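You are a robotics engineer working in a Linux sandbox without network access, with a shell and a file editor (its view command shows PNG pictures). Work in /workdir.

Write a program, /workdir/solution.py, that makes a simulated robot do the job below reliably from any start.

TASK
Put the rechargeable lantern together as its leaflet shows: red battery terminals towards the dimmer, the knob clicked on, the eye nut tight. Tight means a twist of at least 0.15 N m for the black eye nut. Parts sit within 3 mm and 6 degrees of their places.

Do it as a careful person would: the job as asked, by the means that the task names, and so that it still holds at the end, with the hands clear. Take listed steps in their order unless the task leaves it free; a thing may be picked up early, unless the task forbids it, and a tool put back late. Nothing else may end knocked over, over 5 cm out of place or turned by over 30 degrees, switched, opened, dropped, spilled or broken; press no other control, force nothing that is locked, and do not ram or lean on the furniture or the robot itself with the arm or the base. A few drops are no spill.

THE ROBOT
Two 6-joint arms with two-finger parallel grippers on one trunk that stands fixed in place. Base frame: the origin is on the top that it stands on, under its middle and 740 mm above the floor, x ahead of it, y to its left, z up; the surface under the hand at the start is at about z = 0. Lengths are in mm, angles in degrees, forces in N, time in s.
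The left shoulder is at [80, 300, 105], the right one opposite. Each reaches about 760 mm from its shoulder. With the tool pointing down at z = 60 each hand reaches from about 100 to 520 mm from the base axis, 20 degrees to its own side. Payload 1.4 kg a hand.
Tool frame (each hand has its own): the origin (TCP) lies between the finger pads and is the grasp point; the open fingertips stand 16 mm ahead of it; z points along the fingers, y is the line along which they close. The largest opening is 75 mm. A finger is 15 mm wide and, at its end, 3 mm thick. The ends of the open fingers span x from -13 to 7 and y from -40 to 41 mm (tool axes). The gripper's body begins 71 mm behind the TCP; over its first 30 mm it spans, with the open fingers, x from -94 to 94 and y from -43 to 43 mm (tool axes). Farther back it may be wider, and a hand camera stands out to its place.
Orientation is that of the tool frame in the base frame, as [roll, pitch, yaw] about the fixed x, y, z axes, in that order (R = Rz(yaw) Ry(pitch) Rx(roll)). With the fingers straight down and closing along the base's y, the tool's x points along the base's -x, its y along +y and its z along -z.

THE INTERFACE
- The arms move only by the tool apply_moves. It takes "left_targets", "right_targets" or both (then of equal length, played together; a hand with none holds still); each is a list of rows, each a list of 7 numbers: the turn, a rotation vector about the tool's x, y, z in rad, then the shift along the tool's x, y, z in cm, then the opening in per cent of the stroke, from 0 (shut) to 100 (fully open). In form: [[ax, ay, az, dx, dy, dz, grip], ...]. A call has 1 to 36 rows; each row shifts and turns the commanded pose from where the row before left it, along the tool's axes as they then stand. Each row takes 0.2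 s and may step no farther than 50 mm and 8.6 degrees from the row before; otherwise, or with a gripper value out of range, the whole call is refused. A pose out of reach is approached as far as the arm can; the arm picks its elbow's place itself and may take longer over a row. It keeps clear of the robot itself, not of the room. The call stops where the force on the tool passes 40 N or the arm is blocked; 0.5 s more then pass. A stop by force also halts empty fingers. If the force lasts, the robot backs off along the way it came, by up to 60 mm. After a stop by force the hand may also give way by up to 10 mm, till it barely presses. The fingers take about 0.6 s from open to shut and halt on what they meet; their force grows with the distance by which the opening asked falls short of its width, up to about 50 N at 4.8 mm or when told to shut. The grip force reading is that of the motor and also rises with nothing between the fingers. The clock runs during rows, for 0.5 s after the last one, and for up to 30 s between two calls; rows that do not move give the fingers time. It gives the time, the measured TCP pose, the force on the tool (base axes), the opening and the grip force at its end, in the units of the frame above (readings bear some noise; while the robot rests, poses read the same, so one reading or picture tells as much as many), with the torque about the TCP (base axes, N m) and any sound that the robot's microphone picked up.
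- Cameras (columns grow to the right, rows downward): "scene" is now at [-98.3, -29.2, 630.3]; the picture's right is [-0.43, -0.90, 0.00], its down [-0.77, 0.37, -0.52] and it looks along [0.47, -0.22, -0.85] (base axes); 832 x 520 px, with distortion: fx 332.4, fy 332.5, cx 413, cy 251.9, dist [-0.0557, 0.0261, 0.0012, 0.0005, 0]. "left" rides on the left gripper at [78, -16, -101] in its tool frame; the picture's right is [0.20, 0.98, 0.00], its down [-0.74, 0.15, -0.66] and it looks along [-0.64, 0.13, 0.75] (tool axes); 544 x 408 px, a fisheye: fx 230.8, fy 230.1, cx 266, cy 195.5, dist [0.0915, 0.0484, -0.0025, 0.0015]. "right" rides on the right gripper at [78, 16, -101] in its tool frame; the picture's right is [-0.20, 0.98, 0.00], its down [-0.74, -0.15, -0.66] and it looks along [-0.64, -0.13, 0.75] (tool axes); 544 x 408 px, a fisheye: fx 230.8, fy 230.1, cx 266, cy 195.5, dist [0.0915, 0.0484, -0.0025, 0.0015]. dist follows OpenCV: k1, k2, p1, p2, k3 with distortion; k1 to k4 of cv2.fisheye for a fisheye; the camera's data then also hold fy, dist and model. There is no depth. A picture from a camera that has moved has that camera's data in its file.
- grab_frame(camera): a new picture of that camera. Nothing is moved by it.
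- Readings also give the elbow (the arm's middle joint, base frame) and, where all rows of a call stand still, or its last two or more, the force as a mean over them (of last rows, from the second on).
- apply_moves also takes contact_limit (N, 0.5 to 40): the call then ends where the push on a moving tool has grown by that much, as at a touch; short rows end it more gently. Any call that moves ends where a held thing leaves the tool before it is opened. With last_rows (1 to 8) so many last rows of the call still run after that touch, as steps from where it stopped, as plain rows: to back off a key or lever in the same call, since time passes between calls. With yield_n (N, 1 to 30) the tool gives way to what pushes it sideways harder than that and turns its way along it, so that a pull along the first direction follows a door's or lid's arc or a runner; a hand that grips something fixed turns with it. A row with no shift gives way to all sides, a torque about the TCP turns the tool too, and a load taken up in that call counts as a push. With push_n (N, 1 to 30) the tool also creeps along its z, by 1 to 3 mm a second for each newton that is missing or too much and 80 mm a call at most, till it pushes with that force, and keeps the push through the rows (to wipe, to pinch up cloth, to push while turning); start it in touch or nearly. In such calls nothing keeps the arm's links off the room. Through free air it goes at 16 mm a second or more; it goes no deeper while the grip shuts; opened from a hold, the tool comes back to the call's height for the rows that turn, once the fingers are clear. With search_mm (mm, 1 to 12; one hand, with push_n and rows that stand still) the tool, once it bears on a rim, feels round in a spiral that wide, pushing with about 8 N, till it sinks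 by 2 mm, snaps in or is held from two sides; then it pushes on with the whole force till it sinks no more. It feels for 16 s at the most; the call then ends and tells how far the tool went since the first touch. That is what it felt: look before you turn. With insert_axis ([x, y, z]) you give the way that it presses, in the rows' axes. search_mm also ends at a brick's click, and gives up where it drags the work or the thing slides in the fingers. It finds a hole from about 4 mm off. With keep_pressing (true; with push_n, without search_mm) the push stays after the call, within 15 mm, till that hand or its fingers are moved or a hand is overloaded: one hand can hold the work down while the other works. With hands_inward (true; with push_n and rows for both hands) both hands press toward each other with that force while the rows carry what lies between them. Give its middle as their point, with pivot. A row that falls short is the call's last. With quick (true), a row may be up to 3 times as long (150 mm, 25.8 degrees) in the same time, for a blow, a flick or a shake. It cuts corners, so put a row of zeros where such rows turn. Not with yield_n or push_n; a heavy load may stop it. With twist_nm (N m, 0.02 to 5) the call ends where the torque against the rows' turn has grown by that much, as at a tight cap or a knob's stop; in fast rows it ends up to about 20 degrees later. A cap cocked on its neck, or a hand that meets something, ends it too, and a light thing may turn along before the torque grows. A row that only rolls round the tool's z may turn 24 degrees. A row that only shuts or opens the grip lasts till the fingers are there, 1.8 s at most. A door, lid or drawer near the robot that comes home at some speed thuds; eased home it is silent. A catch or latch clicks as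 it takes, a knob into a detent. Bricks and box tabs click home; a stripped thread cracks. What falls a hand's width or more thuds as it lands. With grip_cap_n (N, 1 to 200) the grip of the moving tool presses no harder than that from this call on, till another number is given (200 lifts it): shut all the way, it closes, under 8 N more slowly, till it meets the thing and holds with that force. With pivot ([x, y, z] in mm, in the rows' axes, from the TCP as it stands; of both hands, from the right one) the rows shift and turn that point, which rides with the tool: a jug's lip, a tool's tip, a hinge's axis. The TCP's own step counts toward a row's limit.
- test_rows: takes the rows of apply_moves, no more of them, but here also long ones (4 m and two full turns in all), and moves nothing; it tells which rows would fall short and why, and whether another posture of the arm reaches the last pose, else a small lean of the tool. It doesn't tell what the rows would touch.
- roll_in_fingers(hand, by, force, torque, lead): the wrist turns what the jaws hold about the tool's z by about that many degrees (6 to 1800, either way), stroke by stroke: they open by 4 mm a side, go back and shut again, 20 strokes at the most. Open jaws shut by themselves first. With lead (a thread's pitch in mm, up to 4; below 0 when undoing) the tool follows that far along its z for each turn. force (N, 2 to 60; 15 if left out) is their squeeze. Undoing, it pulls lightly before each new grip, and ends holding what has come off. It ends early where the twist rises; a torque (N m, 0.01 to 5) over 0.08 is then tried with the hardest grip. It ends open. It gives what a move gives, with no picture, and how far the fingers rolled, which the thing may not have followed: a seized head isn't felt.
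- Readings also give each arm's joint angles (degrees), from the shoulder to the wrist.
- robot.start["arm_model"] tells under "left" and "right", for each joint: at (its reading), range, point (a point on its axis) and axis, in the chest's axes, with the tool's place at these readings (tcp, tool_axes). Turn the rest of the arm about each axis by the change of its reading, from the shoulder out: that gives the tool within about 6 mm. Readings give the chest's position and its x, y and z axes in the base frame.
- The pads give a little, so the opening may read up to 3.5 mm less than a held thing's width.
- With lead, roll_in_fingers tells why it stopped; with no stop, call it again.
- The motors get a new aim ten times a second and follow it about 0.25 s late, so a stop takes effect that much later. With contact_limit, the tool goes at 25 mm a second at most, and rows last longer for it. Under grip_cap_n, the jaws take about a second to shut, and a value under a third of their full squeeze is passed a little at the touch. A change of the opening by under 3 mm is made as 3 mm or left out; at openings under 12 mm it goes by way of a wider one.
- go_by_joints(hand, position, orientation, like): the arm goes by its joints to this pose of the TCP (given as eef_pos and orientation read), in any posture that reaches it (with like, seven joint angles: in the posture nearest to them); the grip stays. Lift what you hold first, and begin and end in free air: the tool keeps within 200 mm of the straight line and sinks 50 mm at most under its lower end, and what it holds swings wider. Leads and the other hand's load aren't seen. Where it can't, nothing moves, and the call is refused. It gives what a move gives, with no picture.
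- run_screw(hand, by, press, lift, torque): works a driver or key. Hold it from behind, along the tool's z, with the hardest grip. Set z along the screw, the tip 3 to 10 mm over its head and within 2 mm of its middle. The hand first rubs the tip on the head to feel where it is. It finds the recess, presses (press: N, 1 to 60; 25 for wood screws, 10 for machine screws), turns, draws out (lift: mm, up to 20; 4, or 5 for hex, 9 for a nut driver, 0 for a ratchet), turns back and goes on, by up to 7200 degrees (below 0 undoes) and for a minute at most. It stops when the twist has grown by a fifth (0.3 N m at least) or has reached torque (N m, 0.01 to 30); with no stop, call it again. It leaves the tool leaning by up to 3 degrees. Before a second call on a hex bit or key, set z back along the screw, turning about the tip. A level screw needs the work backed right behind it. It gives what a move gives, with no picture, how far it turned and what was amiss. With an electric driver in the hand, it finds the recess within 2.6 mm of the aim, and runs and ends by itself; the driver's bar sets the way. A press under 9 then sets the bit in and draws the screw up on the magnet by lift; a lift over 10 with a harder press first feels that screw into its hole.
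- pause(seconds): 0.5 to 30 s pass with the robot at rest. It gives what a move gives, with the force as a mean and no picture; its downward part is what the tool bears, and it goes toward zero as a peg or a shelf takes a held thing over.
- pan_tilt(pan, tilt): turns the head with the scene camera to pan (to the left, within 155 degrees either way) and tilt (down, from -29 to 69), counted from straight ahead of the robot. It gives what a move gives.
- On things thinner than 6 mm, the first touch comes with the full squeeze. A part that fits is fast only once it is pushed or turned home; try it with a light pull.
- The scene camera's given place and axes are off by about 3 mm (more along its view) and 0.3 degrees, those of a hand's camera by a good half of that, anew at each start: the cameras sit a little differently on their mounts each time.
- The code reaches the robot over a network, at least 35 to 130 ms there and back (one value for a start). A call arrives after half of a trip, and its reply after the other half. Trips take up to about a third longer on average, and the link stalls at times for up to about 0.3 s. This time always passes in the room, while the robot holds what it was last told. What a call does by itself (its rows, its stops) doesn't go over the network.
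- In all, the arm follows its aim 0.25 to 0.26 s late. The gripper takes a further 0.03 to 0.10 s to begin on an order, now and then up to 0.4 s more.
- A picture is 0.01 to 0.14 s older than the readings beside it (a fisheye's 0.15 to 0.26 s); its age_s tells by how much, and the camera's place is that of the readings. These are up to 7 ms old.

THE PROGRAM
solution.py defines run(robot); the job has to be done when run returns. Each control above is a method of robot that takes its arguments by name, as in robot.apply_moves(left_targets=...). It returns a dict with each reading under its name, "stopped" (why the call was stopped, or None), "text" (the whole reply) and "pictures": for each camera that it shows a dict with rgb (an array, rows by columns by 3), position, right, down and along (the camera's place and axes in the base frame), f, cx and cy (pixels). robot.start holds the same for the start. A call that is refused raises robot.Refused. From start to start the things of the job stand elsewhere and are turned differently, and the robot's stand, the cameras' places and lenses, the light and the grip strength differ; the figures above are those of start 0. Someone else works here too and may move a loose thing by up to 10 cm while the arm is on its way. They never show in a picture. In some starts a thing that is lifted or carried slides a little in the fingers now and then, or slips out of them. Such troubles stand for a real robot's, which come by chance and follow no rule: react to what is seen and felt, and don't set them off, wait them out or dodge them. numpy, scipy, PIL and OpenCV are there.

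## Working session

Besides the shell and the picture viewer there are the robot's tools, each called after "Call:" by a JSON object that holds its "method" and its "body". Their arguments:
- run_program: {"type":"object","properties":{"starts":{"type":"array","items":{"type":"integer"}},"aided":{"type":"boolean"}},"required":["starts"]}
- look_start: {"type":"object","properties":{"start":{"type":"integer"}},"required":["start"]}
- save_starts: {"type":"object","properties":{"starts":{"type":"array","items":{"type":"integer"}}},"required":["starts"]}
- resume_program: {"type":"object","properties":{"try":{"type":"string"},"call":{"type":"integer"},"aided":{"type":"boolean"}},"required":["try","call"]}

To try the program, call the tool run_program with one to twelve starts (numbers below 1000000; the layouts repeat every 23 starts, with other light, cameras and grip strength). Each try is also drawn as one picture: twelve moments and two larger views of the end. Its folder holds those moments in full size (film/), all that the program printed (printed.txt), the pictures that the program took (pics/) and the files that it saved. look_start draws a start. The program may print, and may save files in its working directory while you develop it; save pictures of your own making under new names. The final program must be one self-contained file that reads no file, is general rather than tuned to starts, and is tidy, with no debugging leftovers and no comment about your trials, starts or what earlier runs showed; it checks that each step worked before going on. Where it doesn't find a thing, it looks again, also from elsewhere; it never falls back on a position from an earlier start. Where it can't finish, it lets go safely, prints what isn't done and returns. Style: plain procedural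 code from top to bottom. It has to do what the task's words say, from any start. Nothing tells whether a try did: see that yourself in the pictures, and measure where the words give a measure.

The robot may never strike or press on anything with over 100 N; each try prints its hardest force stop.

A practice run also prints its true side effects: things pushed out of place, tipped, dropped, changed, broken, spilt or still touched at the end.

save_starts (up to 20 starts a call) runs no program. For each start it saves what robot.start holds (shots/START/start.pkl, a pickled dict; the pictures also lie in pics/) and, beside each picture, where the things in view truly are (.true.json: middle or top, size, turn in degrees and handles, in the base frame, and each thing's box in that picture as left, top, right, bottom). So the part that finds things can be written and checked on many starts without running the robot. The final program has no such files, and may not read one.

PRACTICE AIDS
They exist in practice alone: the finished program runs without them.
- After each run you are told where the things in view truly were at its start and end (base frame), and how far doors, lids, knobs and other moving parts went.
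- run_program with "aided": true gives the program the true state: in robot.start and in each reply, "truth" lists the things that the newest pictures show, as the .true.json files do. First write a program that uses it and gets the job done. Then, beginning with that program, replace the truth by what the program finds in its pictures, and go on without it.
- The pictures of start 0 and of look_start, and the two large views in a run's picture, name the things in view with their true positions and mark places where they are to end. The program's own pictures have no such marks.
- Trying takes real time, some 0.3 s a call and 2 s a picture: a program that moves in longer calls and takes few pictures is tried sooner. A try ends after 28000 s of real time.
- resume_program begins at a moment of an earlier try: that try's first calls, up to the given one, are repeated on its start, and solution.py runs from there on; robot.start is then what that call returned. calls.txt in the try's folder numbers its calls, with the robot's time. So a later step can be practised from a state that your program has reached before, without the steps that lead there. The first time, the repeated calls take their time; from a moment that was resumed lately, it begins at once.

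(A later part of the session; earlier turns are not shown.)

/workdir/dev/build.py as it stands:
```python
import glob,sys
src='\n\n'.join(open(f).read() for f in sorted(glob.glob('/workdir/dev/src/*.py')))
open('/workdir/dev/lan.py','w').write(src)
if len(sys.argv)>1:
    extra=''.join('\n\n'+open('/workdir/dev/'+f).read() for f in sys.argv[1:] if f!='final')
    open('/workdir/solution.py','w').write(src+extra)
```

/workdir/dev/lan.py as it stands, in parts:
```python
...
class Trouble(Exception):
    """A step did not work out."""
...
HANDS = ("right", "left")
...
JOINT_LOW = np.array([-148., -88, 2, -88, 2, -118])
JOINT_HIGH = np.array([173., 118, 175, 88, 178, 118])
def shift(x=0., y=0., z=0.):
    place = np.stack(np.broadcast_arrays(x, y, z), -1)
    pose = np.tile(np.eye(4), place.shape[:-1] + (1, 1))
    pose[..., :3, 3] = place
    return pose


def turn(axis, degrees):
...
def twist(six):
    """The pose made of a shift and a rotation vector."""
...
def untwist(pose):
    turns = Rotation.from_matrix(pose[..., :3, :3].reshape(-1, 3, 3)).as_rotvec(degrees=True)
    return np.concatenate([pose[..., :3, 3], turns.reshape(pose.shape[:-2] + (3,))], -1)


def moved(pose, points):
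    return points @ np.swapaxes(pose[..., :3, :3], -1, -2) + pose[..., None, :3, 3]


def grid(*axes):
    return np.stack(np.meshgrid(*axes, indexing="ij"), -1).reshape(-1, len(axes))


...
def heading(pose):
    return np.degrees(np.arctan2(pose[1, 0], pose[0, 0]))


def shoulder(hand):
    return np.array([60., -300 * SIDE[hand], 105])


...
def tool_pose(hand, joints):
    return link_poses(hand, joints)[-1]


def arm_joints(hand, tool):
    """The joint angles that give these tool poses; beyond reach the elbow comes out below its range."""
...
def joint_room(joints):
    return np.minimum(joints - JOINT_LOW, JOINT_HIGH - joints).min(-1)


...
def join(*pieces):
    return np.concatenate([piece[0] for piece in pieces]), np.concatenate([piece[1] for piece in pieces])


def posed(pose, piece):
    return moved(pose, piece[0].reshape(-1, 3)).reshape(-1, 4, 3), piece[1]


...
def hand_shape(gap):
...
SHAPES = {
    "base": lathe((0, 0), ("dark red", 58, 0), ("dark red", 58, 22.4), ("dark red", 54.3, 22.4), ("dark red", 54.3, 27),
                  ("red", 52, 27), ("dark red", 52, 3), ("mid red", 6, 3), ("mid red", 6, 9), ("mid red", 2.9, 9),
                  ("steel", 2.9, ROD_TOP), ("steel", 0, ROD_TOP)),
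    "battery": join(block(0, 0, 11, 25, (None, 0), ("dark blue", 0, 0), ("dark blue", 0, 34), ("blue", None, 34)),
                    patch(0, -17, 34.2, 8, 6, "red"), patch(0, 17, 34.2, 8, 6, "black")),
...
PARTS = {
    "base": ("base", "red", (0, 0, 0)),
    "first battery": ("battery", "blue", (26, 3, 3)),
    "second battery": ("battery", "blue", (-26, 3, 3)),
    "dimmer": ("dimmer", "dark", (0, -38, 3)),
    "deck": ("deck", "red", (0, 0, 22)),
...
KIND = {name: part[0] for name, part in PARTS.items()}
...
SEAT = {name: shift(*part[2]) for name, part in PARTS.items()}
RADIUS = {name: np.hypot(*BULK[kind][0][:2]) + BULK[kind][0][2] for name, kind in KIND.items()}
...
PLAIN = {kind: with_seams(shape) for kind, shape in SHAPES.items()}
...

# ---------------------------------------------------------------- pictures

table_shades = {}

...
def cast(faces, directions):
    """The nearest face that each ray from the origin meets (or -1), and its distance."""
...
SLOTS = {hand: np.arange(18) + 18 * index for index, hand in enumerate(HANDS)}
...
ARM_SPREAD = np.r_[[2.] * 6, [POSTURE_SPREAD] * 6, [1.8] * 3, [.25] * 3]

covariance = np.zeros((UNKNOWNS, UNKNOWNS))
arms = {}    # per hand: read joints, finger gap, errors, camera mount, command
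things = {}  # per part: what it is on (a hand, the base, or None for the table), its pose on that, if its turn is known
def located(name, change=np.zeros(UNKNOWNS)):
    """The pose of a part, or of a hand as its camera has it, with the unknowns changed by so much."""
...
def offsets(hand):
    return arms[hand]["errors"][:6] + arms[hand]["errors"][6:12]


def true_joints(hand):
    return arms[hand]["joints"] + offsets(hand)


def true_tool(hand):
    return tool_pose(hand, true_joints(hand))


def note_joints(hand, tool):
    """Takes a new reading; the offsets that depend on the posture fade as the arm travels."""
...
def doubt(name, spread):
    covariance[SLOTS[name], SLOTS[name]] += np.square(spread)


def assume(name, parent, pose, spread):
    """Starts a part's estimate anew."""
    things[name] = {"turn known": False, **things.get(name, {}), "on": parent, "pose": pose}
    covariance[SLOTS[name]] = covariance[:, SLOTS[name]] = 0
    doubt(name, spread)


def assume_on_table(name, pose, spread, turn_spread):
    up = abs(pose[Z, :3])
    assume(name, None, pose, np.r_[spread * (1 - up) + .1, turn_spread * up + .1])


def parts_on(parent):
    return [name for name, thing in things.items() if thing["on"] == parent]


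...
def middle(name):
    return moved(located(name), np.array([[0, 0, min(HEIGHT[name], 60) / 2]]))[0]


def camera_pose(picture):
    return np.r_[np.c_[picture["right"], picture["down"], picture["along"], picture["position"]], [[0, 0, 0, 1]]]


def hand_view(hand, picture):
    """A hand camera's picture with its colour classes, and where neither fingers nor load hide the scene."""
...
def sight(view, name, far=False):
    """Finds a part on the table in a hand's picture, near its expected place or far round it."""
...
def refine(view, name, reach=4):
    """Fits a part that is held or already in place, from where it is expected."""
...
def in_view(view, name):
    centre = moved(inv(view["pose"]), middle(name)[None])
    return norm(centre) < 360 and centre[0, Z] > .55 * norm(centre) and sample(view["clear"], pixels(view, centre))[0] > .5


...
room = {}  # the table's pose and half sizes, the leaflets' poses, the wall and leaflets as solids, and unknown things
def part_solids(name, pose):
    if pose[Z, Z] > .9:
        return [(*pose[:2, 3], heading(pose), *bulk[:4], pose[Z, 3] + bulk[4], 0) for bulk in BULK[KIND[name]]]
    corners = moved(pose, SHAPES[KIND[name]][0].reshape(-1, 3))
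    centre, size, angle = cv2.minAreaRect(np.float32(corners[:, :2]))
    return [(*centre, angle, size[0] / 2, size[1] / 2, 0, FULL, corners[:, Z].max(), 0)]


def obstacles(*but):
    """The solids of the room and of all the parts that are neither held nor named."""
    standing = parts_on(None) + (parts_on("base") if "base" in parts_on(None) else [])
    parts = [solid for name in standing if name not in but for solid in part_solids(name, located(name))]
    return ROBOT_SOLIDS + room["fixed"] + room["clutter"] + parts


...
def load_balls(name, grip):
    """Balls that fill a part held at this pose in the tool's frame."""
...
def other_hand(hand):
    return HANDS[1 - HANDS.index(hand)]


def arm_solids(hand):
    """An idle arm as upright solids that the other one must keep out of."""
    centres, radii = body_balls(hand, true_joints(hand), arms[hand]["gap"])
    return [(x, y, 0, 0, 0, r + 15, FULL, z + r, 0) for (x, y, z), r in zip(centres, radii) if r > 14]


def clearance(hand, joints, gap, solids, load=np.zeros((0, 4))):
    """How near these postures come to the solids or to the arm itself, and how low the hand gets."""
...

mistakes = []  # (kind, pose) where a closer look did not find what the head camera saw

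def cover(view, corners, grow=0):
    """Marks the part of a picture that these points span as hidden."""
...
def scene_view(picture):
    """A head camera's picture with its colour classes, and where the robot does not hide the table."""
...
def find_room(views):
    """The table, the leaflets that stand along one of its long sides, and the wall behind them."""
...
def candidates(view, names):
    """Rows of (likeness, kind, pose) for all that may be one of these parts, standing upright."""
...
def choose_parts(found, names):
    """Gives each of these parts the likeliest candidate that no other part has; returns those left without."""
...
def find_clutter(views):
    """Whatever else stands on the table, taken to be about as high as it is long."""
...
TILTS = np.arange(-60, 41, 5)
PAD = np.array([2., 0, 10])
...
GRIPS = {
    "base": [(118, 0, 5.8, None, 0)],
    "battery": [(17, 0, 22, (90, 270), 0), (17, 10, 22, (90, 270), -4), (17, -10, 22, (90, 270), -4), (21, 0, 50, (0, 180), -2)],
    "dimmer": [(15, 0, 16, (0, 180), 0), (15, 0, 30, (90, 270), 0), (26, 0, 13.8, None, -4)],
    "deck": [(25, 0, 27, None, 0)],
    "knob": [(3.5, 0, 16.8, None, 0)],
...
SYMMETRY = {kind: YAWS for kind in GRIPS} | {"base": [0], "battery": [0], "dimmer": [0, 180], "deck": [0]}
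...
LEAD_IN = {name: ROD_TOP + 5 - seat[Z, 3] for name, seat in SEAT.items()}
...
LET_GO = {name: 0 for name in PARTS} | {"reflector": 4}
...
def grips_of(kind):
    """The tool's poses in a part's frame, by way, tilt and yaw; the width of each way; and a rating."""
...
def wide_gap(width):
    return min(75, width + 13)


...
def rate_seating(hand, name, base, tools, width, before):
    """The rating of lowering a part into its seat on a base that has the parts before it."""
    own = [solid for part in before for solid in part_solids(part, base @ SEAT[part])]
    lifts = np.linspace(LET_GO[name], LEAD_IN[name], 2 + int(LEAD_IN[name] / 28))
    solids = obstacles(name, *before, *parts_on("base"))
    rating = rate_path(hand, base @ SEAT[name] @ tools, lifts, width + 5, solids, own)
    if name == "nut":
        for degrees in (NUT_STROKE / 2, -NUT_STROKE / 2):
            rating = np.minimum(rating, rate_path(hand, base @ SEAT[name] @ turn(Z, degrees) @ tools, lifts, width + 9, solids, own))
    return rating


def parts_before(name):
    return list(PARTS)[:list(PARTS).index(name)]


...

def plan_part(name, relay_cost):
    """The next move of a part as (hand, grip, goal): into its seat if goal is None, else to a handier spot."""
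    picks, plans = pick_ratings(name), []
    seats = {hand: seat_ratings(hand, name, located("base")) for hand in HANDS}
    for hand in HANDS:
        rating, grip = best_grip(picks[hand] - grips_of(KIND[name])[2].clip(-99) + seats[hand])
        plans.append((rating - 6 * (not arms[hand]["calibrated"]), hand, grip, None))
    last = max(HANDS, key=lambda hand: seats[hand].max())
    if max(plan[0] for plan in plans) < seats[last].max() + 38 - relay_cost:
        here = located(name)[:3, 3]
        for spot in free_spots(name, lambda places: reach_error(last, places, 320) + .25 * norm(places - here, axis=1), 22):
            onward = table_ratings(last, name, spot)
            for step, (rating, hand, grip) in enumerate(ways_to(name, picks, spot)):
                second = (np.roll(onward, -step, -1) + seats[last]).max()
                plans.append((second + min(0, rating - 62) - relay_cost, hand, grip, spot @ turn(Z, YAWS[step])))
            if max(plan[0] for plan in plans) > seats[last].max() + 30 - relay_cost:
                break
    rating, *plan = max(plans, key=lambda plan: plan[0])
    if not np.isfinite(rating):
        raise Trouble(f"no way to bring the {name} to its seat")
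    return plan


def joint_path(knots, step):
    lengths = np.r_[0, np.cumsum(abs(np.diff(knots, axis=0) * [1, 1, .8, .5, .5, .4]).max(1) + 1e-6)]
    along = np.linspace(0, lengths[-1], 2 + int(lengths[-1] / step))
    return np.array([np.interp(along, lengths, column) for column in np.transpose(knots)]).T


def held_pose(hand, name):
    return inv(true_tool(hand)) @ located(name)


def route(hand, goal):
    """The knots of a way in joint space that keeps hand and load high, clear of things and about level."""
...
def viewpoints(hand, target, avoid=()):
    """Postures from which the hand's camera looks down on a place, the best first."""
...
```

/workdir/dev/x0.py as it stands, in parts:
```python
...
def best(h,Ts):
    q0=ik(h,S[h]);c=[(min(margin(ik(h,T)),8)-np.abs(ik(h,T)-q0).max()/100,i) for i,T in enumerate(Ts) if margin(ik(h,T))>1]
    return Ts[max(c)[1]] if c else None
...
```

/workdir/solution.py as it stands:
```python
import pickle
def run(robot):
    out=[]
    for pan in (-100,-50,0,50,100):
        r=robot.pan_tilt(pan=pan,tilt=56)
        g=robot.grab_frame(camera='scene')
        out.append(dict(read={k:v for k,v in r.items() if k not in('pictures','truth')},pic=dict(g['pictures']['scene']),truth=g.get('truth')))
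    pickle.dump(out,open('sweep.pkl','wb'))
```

```bash
cd /workdir/dev/src; python3 - <<'E'
s=open('60_plan.py').read()
s=s.replace('''    solids = obstacles(name, *before, *parts_on("base"))
''','''    solids = obstacles(name, *before, *parts_on("base")) + part_solids("base", base)[-1:]
''')
open('60_plan.py','w').write(s)
E
cat > 70_motion.py <<'E'
# ---------------------------------------------------------------- moving the arms

STIFFNESS = np.array([80., 80, 80, 10, 10, 10])  # N m per radian
FRICTION = np.array([.28, .6, .48, .35, .4, .32])  # degrees by which a joint trails its command

link = {}  # the robot, and its last reply


def read_pose(reply, hand):
    pose = shift(*reply[hand + "_eef_pos"])
    pose[:3, :3] = Rotation.from_euler("xyz", reply[hand + "_orientation"], degrees=True).as_matrix()
    return pose


def connect(robot):
    link.update(robot=robot, reply=robot.start)
    for hand in HANDS:
        tool, gap = read_pose(robot.start, hand), robot.start[hand + "_finger_gap"]
        arms[hand] = {"joints": arm_joints(hand, tool), "gap": gap, "command": tool, "opening": min(100, gap / .75),
                      "lead": np.array([-FRICTION, FRICTION]), "errors": np.zeros(18), "calibrated": False,
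                      "mount": inv(tool) @ camera_pose(robot.start["pictures"][hand])}
        doubt(hand, ARM_SPREAD)


def call(control, **arguments):
    try:
        reply = link["reply"] = getattr(link["robot"], control)(**arguments)
    except link["robot"].Refused as refusal:
        raise Trouble(f"the robot refused a move: {refusal}")
    for hand in HANDS:
        note_joints(hand, read_pose(reply, hand))
        arms[hand]["gap"] = reply[hand + "_finger_gap"]
    return reply


def picture(camera):
    return link["robot"].grab_frame(camera=camera)["pictures"][camera]


def commanded(hand):
    return arm_joints(hand, arms[hand]["command"])


def play(hand, joints, **options):
    """Commands these joint angles row by row; returns whether the robot went through them all."""
    arm, poses = arms[hand], [arms[hand]["command"]]
    for before, after in zip([commanded(hand), *joints], joints):
        after = np.clip(after, JOINT_LOW + .2, JOINT_HIGH - .2)
        step = untwist(inv(poses[-1]) @ tool_pose(hand, after))
        pieces = 1 + int(max(norm(step[:3]) / 42, norm(step[3:]) / 7.5))
        poses += list(tool_pose(hand, np.linspace(before, after, pieces + 1)[1:]))
    for first in range(0, len(poses) - 1, 36):
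        chunk = np.array(poses[first:first + 37])
        steps = untwist(inv(chunk[:-1]) @ chunk[1:])
        rows = np.c_[np.radians(steps[:, 3:]), steps[:, :3] / 10, np.full(len(steps), arm["opening"])]
        reply = call("apply_moves", **{hand + "_targets": rows.tolist()}, **options)
        arm["command"] = read_pose(reply, hand) if reply["stopped"] else chunk[-1]
        if reply["stopped"]:
            return False
    return True


def set_gap(hand, gap, **options):
    arms[hand]["opening"] = float(np.clip(gap / .75, 0, 100))
    play(hand, [commanded(hand)] * (7 if options else 2), **options)


def follow(hand, path, free=True):
    """Takes the arm through true joint angles, leading each joint by its friction, which free moves measure."""
    arm, commands = arms[hand], []
    start = at = arm["joints"]
    lead, way = commanded(hand) - at, np.zeros(6)
    for goal in np.array(path) - offsets(hand):
        moving = abs(goal - at) > .025
        way, at = np.where(moving, np.sign(goal - at), way), np.where(moving, goal, at)
        lead = np.where(way == 0, lead, np.where(way > 0, arm["lead"][1], arm["lead"][0]))
        commands.append(at + lead)
    if not play(hand, commands + commands[-1:]):
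        raise Trouble(f"the {hand} hand was stopped: {link['reply']['stopped']}")
    if free:
        missed = ((at - arm["joints"]) * abs(way)).clip(-1, 1)
        shared = np.where(abs(at - start) > 3, 1, .35)
        arm["lead"] += missed * [np.where(way < 0, .9, shared), np.where(way > 0, .9, shared)]
        width = np.clip(arm["lead"][1] - arm["lead"][0], FRICTION, 4 * FRICTION)
        arm["lead"] = arm["lead"].mean(0).clip(-2.5, 2.5) + np.array([-width, width]) / 2


def eased(count):
    share = np.arange(1, count + 1) / count
    return share * share * (3 - 2 * share)


def travel(hand, goal):
    path = joint_path(route(hand, goal), .25)
    follow(hand, path[np.int32(np.round(eased(4 + len(path) // 13) * (len(path) - 1)))])


def line_to(hand, start, goal, step=6):
    """The joint angles along a straight line of the tool."""
    way = untwist(inv(start) @ goal)
    shares = eased(1 + int(1.5 * max(norm(way[:3]), 3 * norm(way[3:])) / step))
    joints = arm_joints(hand, start @ twist(shares[:, None] * way))
    if joint_room(joints - offsets(hand)).min() < -1.5:
        raise Trouble(f"the {hand} hand cannot reach that far")
    return joints


def glide(hand, goal, step=9, free=True):
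    follow(hand, line_to(hand, true_tool(hand), goal, step), free)


def settle(hand, goal, within, point=(0, 0, 10)):
    """Brings a point of the tool to within so much of where it has to be."""
    for _ in range(7):
        error = untwist(inv(goal @ shift(*point)) @ true_tool(hand) @ shift(*point))
        if norm(error[:3]) < within and norm(error[3:]) < .25 + within / 2:
            return
        glide(hand, goal)


def jacobian(hand):
    """How the tool shifts (m) and turns (radians) in base axes for each radian of each joint."""
    tool, nudged = true_tool(hand), tool_pose(hand, true_joints(hand) + 1e-3 * np.eye(6))
    step = untwist(inv(tool) @ nudged) / 1e-3
    return np.r_[tool[:3, :3] @ step[:, :3].T * np.degrees(1) / 1000, tool[:3, :3] @ step[:, 3:].T]


def strain(hand, newtons, twist_nm=0.):
    """How far the joints' commands must run ahead to press straight down and to twist clockwise."""
    return np.degrees(jacobian(hand).T @ [0, 0, -newtons, 0, 0, -twist_nm] / STIFFNESS)


def relax(hand):
    play(hand, np.linspace(commanded(hand), arms[hand]["joints"] + arms[hand]["lead"].mean(0), 4)[1:])
E
cat > 80_look.py <<'E'
# ---------------------------------------------------------------- looking

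def sweep(pans):
    views = []
    for pan in pans:
        call("pan_tilt", pan=pan, tilt=56)
        views.append(scene_view(picture("scene")))
    return views


def hide_leaflets(views):
    for view in views:
        for pose in room["leaflets"]:
            cover(view, moved(pose, SHAPES["leaflet"][0].reshape(-1, 3)), 3)


def park(hand, swing=-100, lean=-15):
    """Folds an arm up high, swung about that far inward from straight ahead."""
    postures = grid(np.arange(-130, 31, 10.), [-50, -35, -15, 5, 25], [60, 80, 100], [80], [90], [0])
    near, low = clearance(hand, postures, 75, obstacles() + arm_solids(other_hand(hand)))
    out = norm(tool_pose(hand, postures)[:, :2, 3] - shoulder(hand)[:2], axis=1)
    rating = 2 * np.minimum(near, 50) + np.minimum(low, 210) - .2 * out - abs(postures[:, :2] - [swing, lean]).sum(1)
    for posture in postures[np.argsort(-rating)[:4]]:
        if abs(posture - true_joints(hand)).max() < 6:
            return
        try:
            return travel(hand, posture)
        except Trouble:
            continue


def survey(names, views=()):
    """Finds parts with the head camera, with the arms held now this way and now that until all have shown."""
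    views, found, missing = list(views), [], names
    for view in views:
        found += candidates(view, names)
    for attempt, (swing, lean) in enumerate([(-120, 5), (-10, 25), (-70, -50), (20, -35)]):
        choose_parts(found, names)
        for hand in HANDS:
            park(hand, swing, lean)
        fresh = sweep((-50, 0, 50) if attempt < 2 else (-85, -30, 25, 80))
        hide_leaflets(fresh)
        views += fresh
        for view in fresh:
            found += candidates(view, names)
        missing = choose_parts(found, names)
        if not missing:
            break
    find_clutter(views)
    return missing


def look(hand, name):
    """Takes a picture and fits the held part, the named one and others near by; returns whether that one showed."""
    view = hand_view(hand, picture(hand))
    shown = sight(view, name) or sight(view, name, far=True)
    for part in sorted(parts_on(None), key=lambda part: -RADIUS[part]):
        if part != name and in_view(view, part):
            sight(view, part)
    for part in parts_on("base"):
        if in_view(view, part) and (KIND[part] not in ("battery", "dimmer") or "deck" not in parts_on("base")):
            refine(view, part)
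    return shown


def examine(hand, name):
    """Looks at a part on the table from above: from several sides if the arm is new or the part's turn is not plain."""
    visited, sightings = [], 0
    needed = 1 if arms[hand]["calibrated"] else 5
    while len(visited) < needed + 3:
        for posture in viewpoints(hand, middle(name), visited)[:3]:
            try:
                travel(hand, posture)
                break
            except Trouble:
                continue
        visited.append(true_joints(hand))
        sightings += look(hand, name)
        if sightings >= needed and (things[name]["turn known"] or len(SYMMETRY[KIND[name]]) > 2):
            arms[hand]["calibrated"] = True
            return True
    return False
E
cat > 85_handle.py <<'E'
# ---------------------------------------------------------------- picking and placing

GRIP_FORCE = 35
# Heights above its seat at which a part may meet a rim, and whether it then feels by turning, not by shifting.
RIMS = {"battery": [(10, False)], "dimmer": [(10, False)], "deck": [(115, False), (13.5, True)], "knob": [(10, False)],
        "reflector": [(11, False)], "column": [(101.5, False)], "globe": [(10, False)],
        "hood": [(31, False), (5, False)], "nut": [(6.5, False)]}


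def take_in_hand(hand, name):
    """The fingers centre what they close on, and square it with their faces."""
    grip = held_pose(hand, name)
    axis = grip[:3, Z]
    grip = twist([0, 0, 0, *np.degrees(np.cross(axis, axis * [1, 0, 1]))]) @ grip
    return grip


def pick(hand, name, grip):
    """Picks a part up; returns False, with nothing done, if it is no longer where the grip was planned for."""
    poses, widths, _ = grips_of(KIND[name])
    tool, width, planned = poses[grip], widths[grip[0]], located(name)
    set_gap(hand, wide_gap(width))
    travel(hand, arm_joints(hand, shift(z=55) @ planned @ tool))
    for lift in (25, 0):
        shown = look(hand, name)
        moved_by = untwist(inv(planned) @ located(name))
        if not shown or norm(moved_by[:3]) > 12 or abs(moved_by[5]) > 12:
            return False
        settle(hand, shift(z=lift) @ located(name) @ tool, 1.5 if lift else .7)
    refine(hand_view(hand, picture(hand)), name, 6)
    set_gap(hand, 0, grip_cap_n=GRIP_FORCE)
    if abs(arms[hand]["gap"] + 1 - width) > 4:
        raise Trouble(f"the fingers did not close on the {name}")
    held = held_pose(hand, name)
    pad = moved(inv(tool), np.array([[0, GRIPS[KIND[name]][grip[0]][1], 0]]))
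    square = untwist(tool @ held)
    held = inv(tool) @ twist(square)
    off = (held @ tool @ shift(*PAD))[Y, 3]
    held = shift(y=-off) @ held
    assume(name, hand, inv(located(hand)) @ true_tool(hand) @ held, [.9, .9, .7, .6, .6, .8])
    glide(hand, shift(z=55) @ true_tool(hand))
    return check_hold(hand, name)


def check_hold(hand, name):
    """Measures how a part lies in the fingers, where it may have slid."""
    doubt(name, [.2, .2, 1.5, .5, .5, .3])
    view = hand_view(hand, picture(hand))
    if not refine(view, name, 5):
        doubt(name, [2, 2, 6, 6, 6, 3])
        refine(view, name, 14)
    return True


def shown_share(hand, tool, points):
    """How many of these points the hand's camera would see past the fingers and their load."""
    camera = tool @ inv(true_tool(hand)) @ located(hand) @ arms[hand]["mount"]
    shapes = [posed(inv(camera) @ tool, hand_shape(arms[hand]["gap"]))]
    shapes += [posed(inv(camera) @ tool @ held_pose(hand, name), PLAIN[KIND[name]]) for name in parts_on(hand)]
    local = moved(inv(camera), points)
    directions = local / norm(local, axis=1, keepdims=True)
    return np.mean((cast(join(*shapes)[0], directions)[0] < 0) & (directions[:, Z] > .6) & (abs(directions[:, Y]) < .7))


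def seat_tool(hand, name, degrees):
    base = located("base")
    seat = base @ SEAT[name]
    if name == "knob":
        seat = located("deck") @ inv(SEAT["deck"]) @ SEAT[name]
    if name == "deck":
        seat = seat @ turn(Z, np.degrees(things["dimmer"]["pose"][X, 3] / 38))
    return seat @ turn(Z, degrees) @ inv(held_pose(hand, name))


def approach_seat(hand, name):
    """Carries a part to above its seat, looking at the base on the way; returns the turn that suits the arm best."""
    for _ in range(4):
        base, turns = located("base"), np.array(SYMMETRY[KIND[name]])
        tools = turn(Z, turns) @ inv(held_pose(hand, name))
        ratings = rate_seating(hand, name, base, tools, arms[hand]["gap"], parts_before(name))
        if not np.isfinite(ratings.max()):
            raise Trouble(f"the {name} cannot be seated as it is held")
        degrees = turns[ratings.argmax()]
        above = shift(z=LEAD_IN[name]) @ seat_tool(hand, name, degrees)
        marks = moved(base, np.r_[moved(turn(Z, np.arange(0, 360, 20)), np.array([[58, 0, 22.]]))[:, 0], grid([0], [0], range(70, 160, 15))])
        steps = shift(*grid([0, -50, 50, -100, 100], [0, -50, 50, -100, 100], [0]).T)
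        joints = arm_joints(hand, steps @ above)
        load = load_balls(name, held_pose(hand, name))
        near = clearance(hand, joints, arms[hand]["gap"], obstacles(), load)[0]
        rating = np.array([min(shown_share(hand, step @ above, marks), .6) - norm(step[:3, 3]) / 1000 for step in steps])
        rating[1:] -= 9 * ((joint_room(joints - offsets(hand)) < 2) | (near < min(8, near[0])))[1:]
        travel(hand, joints[rating.argmax()])
        check_hold(hand, name)
        if look(hand, "base") and norm(untwist(inv(base) @ located("base"))) < 10:
            if rating.argmax():
                travel(hand, arm_joints(hand, shift(z=LEAD_IN[name]) @ seat_tool(hand, name, degrees)))
            return degrees
    raise Trouble("the base does not show")


def height_over(hand, tool):
    return true_tool(hand)[Z, 3] - tool[Z, 3]


def sink(hand, tool, height):
    """Lowers the hand to a height over a pose in short steps; returns whether nothing held it up."""
    while True:
        aim = max(height, height_over(hand, tool) - 8)
        glide(hand, shift(z=aim) @ tool, 4, free=False)
        if height_over(hand, tool) > aim + 2.2:
            return False
        if aim == height:
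            return True


def feel_in(hand, name, tool, rim, turning):
    """Taps round a rim until the part goes past it; returns the pose that it went in on."""
    centre = held_pose(hand, name)
    for tap in range(40):
        angle, radius = 2.4 * tap, .55 * tap ** .5
        step = turn(Z, (-1) ** tap * ((tap + 1) // 2) * .6) if turning else shift(radius * np.cos(angle), radius * np.sin(angle))
        trial = tool @ centre @ step @ inv(centre)
        if tap:
            glide(hand, shift(z=height_over(hand, tool) + 2.5) @ trial, free=False)
        if sink(hand, trial, max(rim - 5, -1.5)):
            return trial
    raise Trouble(f"the {name} does not go into its seat")


def seat(hand, name):
    degrees = approach_seat(hand, name)
    rims = RIMS[KIND[name]]
    foot = held_pose(hand, name)[:3, 3]
    settle(hand, shift(z=rims[0][0] + 4) @ seat_tool(hand, name, degrees), .6, foot)
    view = hand_view(hand, picture(hand))
    for part in [name, "base"] + parts_on("base"):
        refine(view, part)
    tool = seat_tool(hand, name, degrees)
    settle(hand, shift(z=rims[0][0] + 3) @ tool, .35, foot)
    for rim, turning in rims:
        sink(hand, tool, rim + 3)
        tool = feel_in(hand, name, tool, rim, turning)
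    sink(hand, tool, LET_GO[name] - 2.5 * (not LET_GO[name]))
    return tool, degrees


def release(hand, name, parent, pose, lift):
    relax(hand)
    set_gap(hand, arms[hand]["gap"] + 6.5)
    if parent:
        assume(name, parent, pose, [.6, .6, 1, .5, .5, 2])
        doubt(parent, [1, 1, 0, 0, 0, 1])
    else:
        assume_on_table(name, pose, 2, 2)
    glide(hand, shift(z=lift) @ true_tool(hand))


def put_down(hand, name, goal):
    tool = goal @ inv(held_pose(hand, name))
    travel(hand, arm_joints(hand, shift(z=55) @ tool))
    check_hold(hand, name)
    tool = goal @ inv(held_pose(hand, name))
    settle(hand, shift(z=6) @ tool, 1.5)
    sink(hand, tool, -2)
    release(hand, name, None, goal, 55)
E
python3 - <<'E'
s=open('85_handle.py').read()
a=s.index('def take_in_hand');b=s.index('def pick(')
s=s[:a]+s[b:]
a=s.index('    held = held_pose(hand, name)\n    pad');b=s.index('    assume(name, hand, inv(')
s=s[:a]+'''    # The fingers centre what they close on and square it with their faces.
    astray = untwist(shift(*-PAD) @ held_pose(hand, name) @ tool @ shift(*PAD))
    held = shift(*PAD) @ twist(astray * [1, 0, 1, 0, 1, GRIPS[KIND[name]][grip[0]][3] is None]) @ shift(*-PAD) @ inv(tool)
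'''+s[b:]
open('85_handle.py','w').write(s)
E
cat > 90_run.py <<'E'
# ---------------------------------------------------------------- the job

def nearest_hand(name):
    return min(HANDS, key=lambda hand: norm(located(name)[:2, 3] - shoulder(hand)[:2]) - 150 * arms[hand]["calibrated"])


def make_way_for(hand):
    park(other_hand(hand))


def install(name):
    for _ in range(6):
        hand = nearest_hand(name)
        make_way_for(hand)
        if not examine(hand, name):
            raise Trouble(f"the {name} does not show")
        hand, grip, goal = plan_part(name, 10)
        make_way_for(hand)
        if not arms[hand]["calibrated"]:
            examine(hand, name)
            continue
        if not pick(hand, name, grip):
            continue
        if goal is not None:
            put_down(hand, name, goal)
            continue
        tool, degrees = seat(hand, name)
        release(hand, name, "base", SEAT[name] @ turn(Z, degrees), LEAD_IN[name])
        look(hand, "base")
        return
    raise Trouble(f"the {name} could not be put in")


def prepare(robot):
    connect(robot)
    views = [scene_view(robot.start["pictures"]["scene"])] + sweep((-50, 0, 50))
    find_room(views)
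    hide_leaflets(views)
    missing = survey(list(PARTS), views)
    if missing:
        raise Trouble("not found: " + ", ".join(missing))
    examine(nearest_hand("base"), "base")


def run(robot):
    prepare(robot)
    for name in list(PARTS)[1:]:
        install(name)
E
cd ..; cat > wrap.py <<'E'
# ======== development only
import pickle as _pk, time as _tm, traceback as _tb, copy as _cp, os as _os, glob as _gl
np.set_printoptions(precision=2, suppress=True, linewidth=170)
_G = globals(); _D = {'n': 0, 'depth': 0, 't0': _tm.time()}; _CALLS = []; _SNAPS = []
_LOG = open('log.txt', 'w')
def _say(*a):
    _LOG.write(f"[{_D['n']:4d}] " + ' ' * _D['depth'] + ' '.join(str(x) for x in a) + '\n'); _LOG.flush()
_STATE = ('arms', 'things', 'room', 'table_shades', 'mistakes', 'covariance')
def _state(): return _cp.deepcopy({k: _G[k] for k in _STATE})
def _restore(s):
    for k in _STATE:
        if isinstance(_G[k], dict): _G[k].clear(); _G[k].update(s[k])
        else: _G[k][:] = s[k]
class _Proxy:
    def __init__(s, r): s._r = r; s.start = r.start; s.Refused = r.Refused
    def __getattr__(s, k):
        def f(**kw):
            pre = _state() if k == 'grab_frame' else None
            r = getattr(s._r, k)(**kw); _D['n'] += 1
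            c = {a: b for a, b in r.items() if a != 'pictures'}
            if pre: c['pic'] = {a: b for a, b in r['pictures'][kw['camera']].items() if a != 'rgb'}; c['state'] = pre
            _CALLS.append((_D['n'], k, kw, c))
            if r.get('truth'): _D['truth'] = r['truth']
            for l in r.get('text', '').split('\n'):
                if ':' not in l[:45] or 'sound' in l or 'heard' in l or ('stop' in l and 'so far' not in l) or 'reach' in l:
                    if k != 'grab_frame' and l.strip(): _say('!!', l[:230])
            return r
        return f
def _short(x):
    if isinstance(x, dict) and 'rgb' in x: return x['camera']
    if isinstance(x, dict) and 'quality' in x: return f"q{x['quality']:.2f} s{x['surprise']:.0f}"
    if isinstance(x, np.ndarray) and x.shape == (4, 4): return f"<{x[0,3]:.1f},{x[1,3]:.1f},{x[2,3]:.1f},{heading(x):.0f}>"
    if isinstance(x, np.ndarray): return str(x.round().astype(int).tolist()) if x.size < 8 else '..'
    if isinstance(x, (list, tuple)): return '(' + ','.join(_short(y) for y in x[:6]) + ')'
    if isinstance(x, (float, np.floating)): return f'{x:.1f}'
    return str(x)[:60]
def _trace(name, enter=True, after=None):
    f = _G[name]
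    def g(*a, **k):
        head = name + _short(a) + (str(k) if k else '')
        if enter: _say(head, f"t={_tm.process_time():.0f}"); _D['depth'] += 1
        try: r = f(*a, **k)
        except Trouble as e: _say('TROUBLE in', name, e); raise
        finally: _D['depth'] -= enter
        extra = after(r, *a, **k) if after else ''
        if extra is not None and (not enter or r is not None or extra): _say(*([] if enter else [head]), '->', _short(r), extra)
        return r
    _G[name] = g
def _sd(n): return np.sqrt(np.diag(covariance)[SLOTS[n]])
def _thing(r, v, n, *a, **k): return f"{_D.pop('fit', '')} {untwist(things[n]['pose'])[:3] if things[n]['on'] else _short(things[n]['pose'])}" + (f" tilt {np.degrees(things[n]['pose'][:2, 2])}" if things[n]['on'] == 'base' else '')
def _fit(r, v, n, *a):
    _D['fit'] = _D.get('fit', '') + ' ' + _short(r) + (f" d{r['change'][SLOTS[n]]}" if r and things[n]['on'] in HANDS else '')
def _match(r, v, *a):
    if v['camera'] != 'scene': _D['fit'] = f'm{r[0]:.2f}'
def _err(r, h, T, *a, **k): return f'err {(true_tool(h) - T)[:3, 3]} {untwist(inv(T) @ true_tool(h))[3:]}'
for _n in ('survey', 'park', 'pick', 'check_hold', 'approach_seat', 'feel_in', 'seat', 'release', 'put_down', 'install', 'look', 'click_on', 'tighten', 'verify', 'move_base', 'recover'):
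    if _n in _G: _trace(_n)
_trace('examine', True, lambda r, h, n: f"errors {arms[h]['errors'][:6]} {arms[h]['errors'][12:]}")
_trace('plan_part', True, lambda r, *a: f"tilt {TILTS[r[1][1]]}")
for _n in ('sight', 'refine'): _trace(_n, False, _thing)
_trace('fit', False, _fit); _trace('match', False, _match)
_trace('settle', False, _err); _trace('sink', False, _err)
_trace('travel', False, lambda r, h, q: f'miss {true_joints(h) - q}')
_trace('set_gap', False, lambda r, h, g, **k: f"gap {arms[h]['gap']} force {link['reply'][h + '_grasp_force']}")
_install = install
def install(name, *a):
    _SNAPS.append((_D['n'], name, _state())); _install(name, *a)
_run = run
def _main(robot): _run(robot)
def run(robot):
    try: _main(_Proxy(robot))
    except Exception as e: _say(_tb.format_exc()); print('EXC', repr(e))
    _pk.dump(dict(calls=_CALLS, snaps=_SNAPS, end=_state(), start={k: v for k, v in robot.start.items() if k != 'pictures'}), open('dev.pkl', 'wb'))
    print('placed', len(parts_on('base')), 'cpu', round(_tm.process_time()), 'real', round(_tm.time() - _D['t0']))
E
cat > exp.py <<'E'
def _main(robot):
    prepare(robot)
    for name in list(PARTS)[1:4]: install(name)
E
python3 build.py wrap.py exp.py; python3 -c "import ast;ast.parse(open('/workdir/solution.py').read())"; wc -l lan.py
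```

```text
1604 lan.py
```

Call:
{"method": "run_program", "body": {"starts": [23], "aided": true}}

```text
start 23: the program ran to its end; ended at 143 s after 31 calls; force stops 0; side effects: none; picture: runs/011_start23/film.png
truly, at the start (base frame, mm): lantern base middle [373.0, -157.0, 79.0], turned -28.0 degrees; blue battery middle [239.0, -416.0, 17.0], turned 130.0 degrees; blue battery middle [242.0, -190.0, 17.0], turned 73.0 degrees; dimmer switch middle [138.0, -110.0, 27.0], turned -20.0 degrees; lantern deck middle [219.0, 10.0, 18.0], turned -71.0 degrees; reflector ring middle [162.0, -208.0, 7.0], turned 53.0 degrees; lamp column middle [266.0, -491.0, 32.0], turned -122.0 degrees; clear globe middle [618.0, -413.0, 42.0], turned 112.0 degrees; lantern hood middle [370.0, -398.0, 14.0], turned -164.0 degrees; yellow dimmer knob middle [383.0, 6.0, 8.0], turned 29.0 degrees; black eye nut middle [472.0, -308.0, 15.0], turned -68.0 degrees; lantern leaflet middle [571.0, -26.0, 133.0], turned -59.0 degrees
truly, at the end (base frame, mm): lantern base middle [373.0, -157.0, 79.0], turned -28.0 degrees; blue battery middle [242.0, -190.0, 17.0], turned 73.0 degrees; dimmer switch middle [138.0, -110.0, 27.0], turned -20.0 degrees; lantern deck middle [219.0, 10.0, 18.0], turned -71.0 degrees; reflector ring middle [162.0, -208.0, 7.0], turned 53.0 degrees; clear globe middle [618.0, -413.0, 42.0], turned 112.0 degrees; lantern hood middle [370.0, -398.0, 14.0], turned -164.0 degrees; yellow dimmer knob middle [383.0, 6.0, 8.0], turned 29.0 degrees
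EXC Trouble('the first battery does not show')
placed 0 cpu 116 real 212
```

```bash
cd /workdir; ls; ls dev dev/src; wc -l dev/src/*.py dev/lan.py; cat runs/011_start23/log.txt | head -100
```

```text
dev
pics
runs
shots
solution.py
start0
tmp
dev:
build.py
c1.py
c2.py
c3.py
c4.py
exp.py
kin.py
lan.py
mont.py
src
t1.py
t2.py
t3.py
util.py
v0.py
wrap.py
x0.py

dev/src:
10_geometry.py
20_shapes.py
30_pictures.py
40_estimate.py
50_room.py
55_survey.py
60_plan.py
70_motion.py
80_look.py
85_handle.py
90_run.py
   117 dev/src/10_geometry.py
   162 dev/src/20_shapes.py
   200 dev/src/30_pictures.py
   218 dev/src/40_estimate.py
    89 dev/src/50_room.py
   169 dev/src/55_survey.py
   211 dev/src/60_plan.py
   134 dev/src/70_motion.py
    82 dev/src/80_look.py
   154 dev/src/85_handle.py
    48 dev/src/90_run.py
  1604 dev/lan.py
  3188 total
[   6] survey((base,first battery,second battery,dimmer,deck,knob),(scene,scene,scene,scene)) t=2
[   6]  park(right,-120,5) t=4
[   7]   !! right joints allow a turn about the tool's z of: [110.0, -110.0]
[   7]   travel(right,[-120, -50, 60, 80, 90, 0]) -> None miss [179.48  46.59   8.44 125.36   1.02 179.98]
[   7]  park(left,-120,5) t=4
[   8]   !! left joints allow a turn about the tool's z of: [110.0, -110.0]
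[   9]   !! left joints allow a turn about the tool's z of: [110.0, -110.0]
[   9]   travel(left,[-120, -50, 60, 80, 90, 0]) -> None miss [180.12  46.82   8.29 125.29   0.18 179.98]
[  15] -> () 
[  15] examine(right,base) t=7
[  15]  TROUBLE in travel no free way for the right hand
[  15]  TROUBLE in travel no free way for the right hand
[  15]  TROUBLE in travel no free way for the right hand
[  15]  look(right,base) t=15
[  16]   sight(right,base) -> False m0.00 <372.4,-154.2,0.0,0>
[  16]   sight(right,base){'far': True} -> False m0.00 <372.4,-154.2,0.0,0>
[  16]  -> False 
[  16]  TROUBLE in travel no free way for the right hand
[  16]  TROUBLE in travel no free way for the right hand
[  16]  TROUBLE in travel no free way for the right hand
[  16]  look(right,base) t=22
[  17]   sight(right,base) -> False m0.00 <372.4,-154.2,0.0,0>
[  17]   sight(right,base){'far': True} -> False m0.00 <372.4,-154.2,0.0,0>
[  17]  -> False 
[  17]  TROUBLE in travel no free way for the right hand
[  17]  TROUBLE in travel no free way for the right hand
[  17]  TROUBLE in travel no free way for the right hand
[  17]  look(right,base) t=27
[  18]   sight(right,base) -> False m0.00 <372.4,-154.2,0.0,0>
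[  18]   sight(right,base){'far': True} -> False m0.00 <372.4,-154.2,0.0,0>
[  18]  -> False 
[  18]  TROUBLE in travel no free way for the right hand
[  18]  TROUBLE in travel no free way for the right hand
[  18]  TROUBLE in travel no free way for the right hand
[  18]  look(right,base) t=33
[  19]   sight(right,base) -> False m0.00 <372.4,-154.2,0.0,0>
[  19]   sight(right,base){'far': True} -> False m0.00 <372.4,-154.2,0.0,0>
[  19]  -> False 
[  19]  TROUBLE in travel no free way for the right hand
[  19]  TROUBLE in travel no free way for the right hand
[  19]  TROUBLE in travel no free way for the right hand
[  19]  look(right,base) t=39
[  20]   sight(right,base) -> False m0.00 <372.4,-154.2,0.0,0>
[  20]   sight(right,base){'far': True} -> False m0.00 <372.4,-154.2,0.0,0>
[  20]  -> False 
[  20]  TROUBLE in travel no free way for the right hand
[  20]  TROUBLE in travel no free way for the right hand
[  20]  TROUBLE in travel no free way for the right hand
[  20]  look(right,base) t=46
[  21]   sight(right,base) -> False m0.00 <372.4,-154.2,0.0,0>
[  21]   sight(right,base){'far': True} -> False m0.00 <372.4,-154.2,0.0,0>
[  21]  -> False 
[  21]  TROUBLE in travel no free way for the right hand
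[  21]  TROUBLE in travel no free way for the right hand
[  21]  TROUBLE in travel no free way for the right hand
[  21]  look(right,base) t=53
[  22]   sight(right,base) -> False m0.00 <372.4,-154.2,0.0,0>
[  22]   sight(right,base){'far': True} -> False m0.00 <372.4,-154.2,0.0,0>
[  22]  -> False 
[  22]  TROUBLE in travel no free way for the right hand
[  22]  TROUBLE in travel no free way for the right hand
[  22]  TROUBLE in travel no free way for the right hand
[  22]  look(right,base) t=60
[  23]   sight(right,base) -> False m0.00 <372.4,-154.2,0.0,0>
[  23]   sight(right,base){'far': True} -> False m0.00 <372.4,-154.2,0.0,0>
[  23]  -> False 
[  23] -> False errors [0. 0. 0. 0. 0. 0.] [0. 0. 0. 0. 0. 0.]
[  23] install(first battery) t=60
[  23]  park(left) t=60
[  23]   TROUBLE in travel no free way for the left hand
[  23]   TROUBLE in travel no free way for the left hand
[  23]   TROUBLE in travel no free way for the left hand
[  23]   TROUBLE in travel no free way for the left hand
[  23]  examine(right,first battery) t=69
[  23]   TROUBLE in travel no free way for the right hand
[  23]   TROUBLE in travel no free way for the right hand
[  23]   TROUBLE in travel no free way for the right hand
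[  23]   look(right,first battery) t=74
[  24]    sight(right,first battery) -> False m0.00 <240.0,-186.6,0.0,75>
[  24]    sight(right,first battery){'far': True} -> False m0.00 <240.0,-186.6,0.0,75>
[  24]   -> False 
[  24]   TROUBLE in travel no free way for the right hand
[  24]   TROUBLE in travel no free way for the right hand
[  24]   TROUBLE in travel no free way for the right hand
[  24]   look(right,first battery) t=80
[  25]    sight(right,first battery) -> False m0.00 <240.0,-186.6,0.0,75>
[  25]    sight(right,first battery){'far': True} -> False m0.00 <240.0,-186.6,0.0,75>
[  25]   -> False 
[  25]   TROUBLE in travel no free way for the right hand
[  25]   TROUBLE in travel no free way for the right hand
[  25]   TROUBLE in travel no free way for the right hand
[  25]   look(right,first battery) t=86
[  26]    sight(right,first battery) -> False m0.00 <240.0,-186.6,0.0,75>
[  26]    sight(right,first battery){'far': True} -> False m0.00 <240.0,-186.6,0.0,75>
[  26]   -> False 
[  26]   TROUBLE in travel no free way for the right hand
[  26]   TROUBLE in travel no free way for the right hand
[  26]   TROUBLE in travel no free way for the right hand
[  26]   look(right,first battery) t=92
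[  27]    sight(right,first battery) -> False m0.00 <240.0,-186.6,0.0,75>
```

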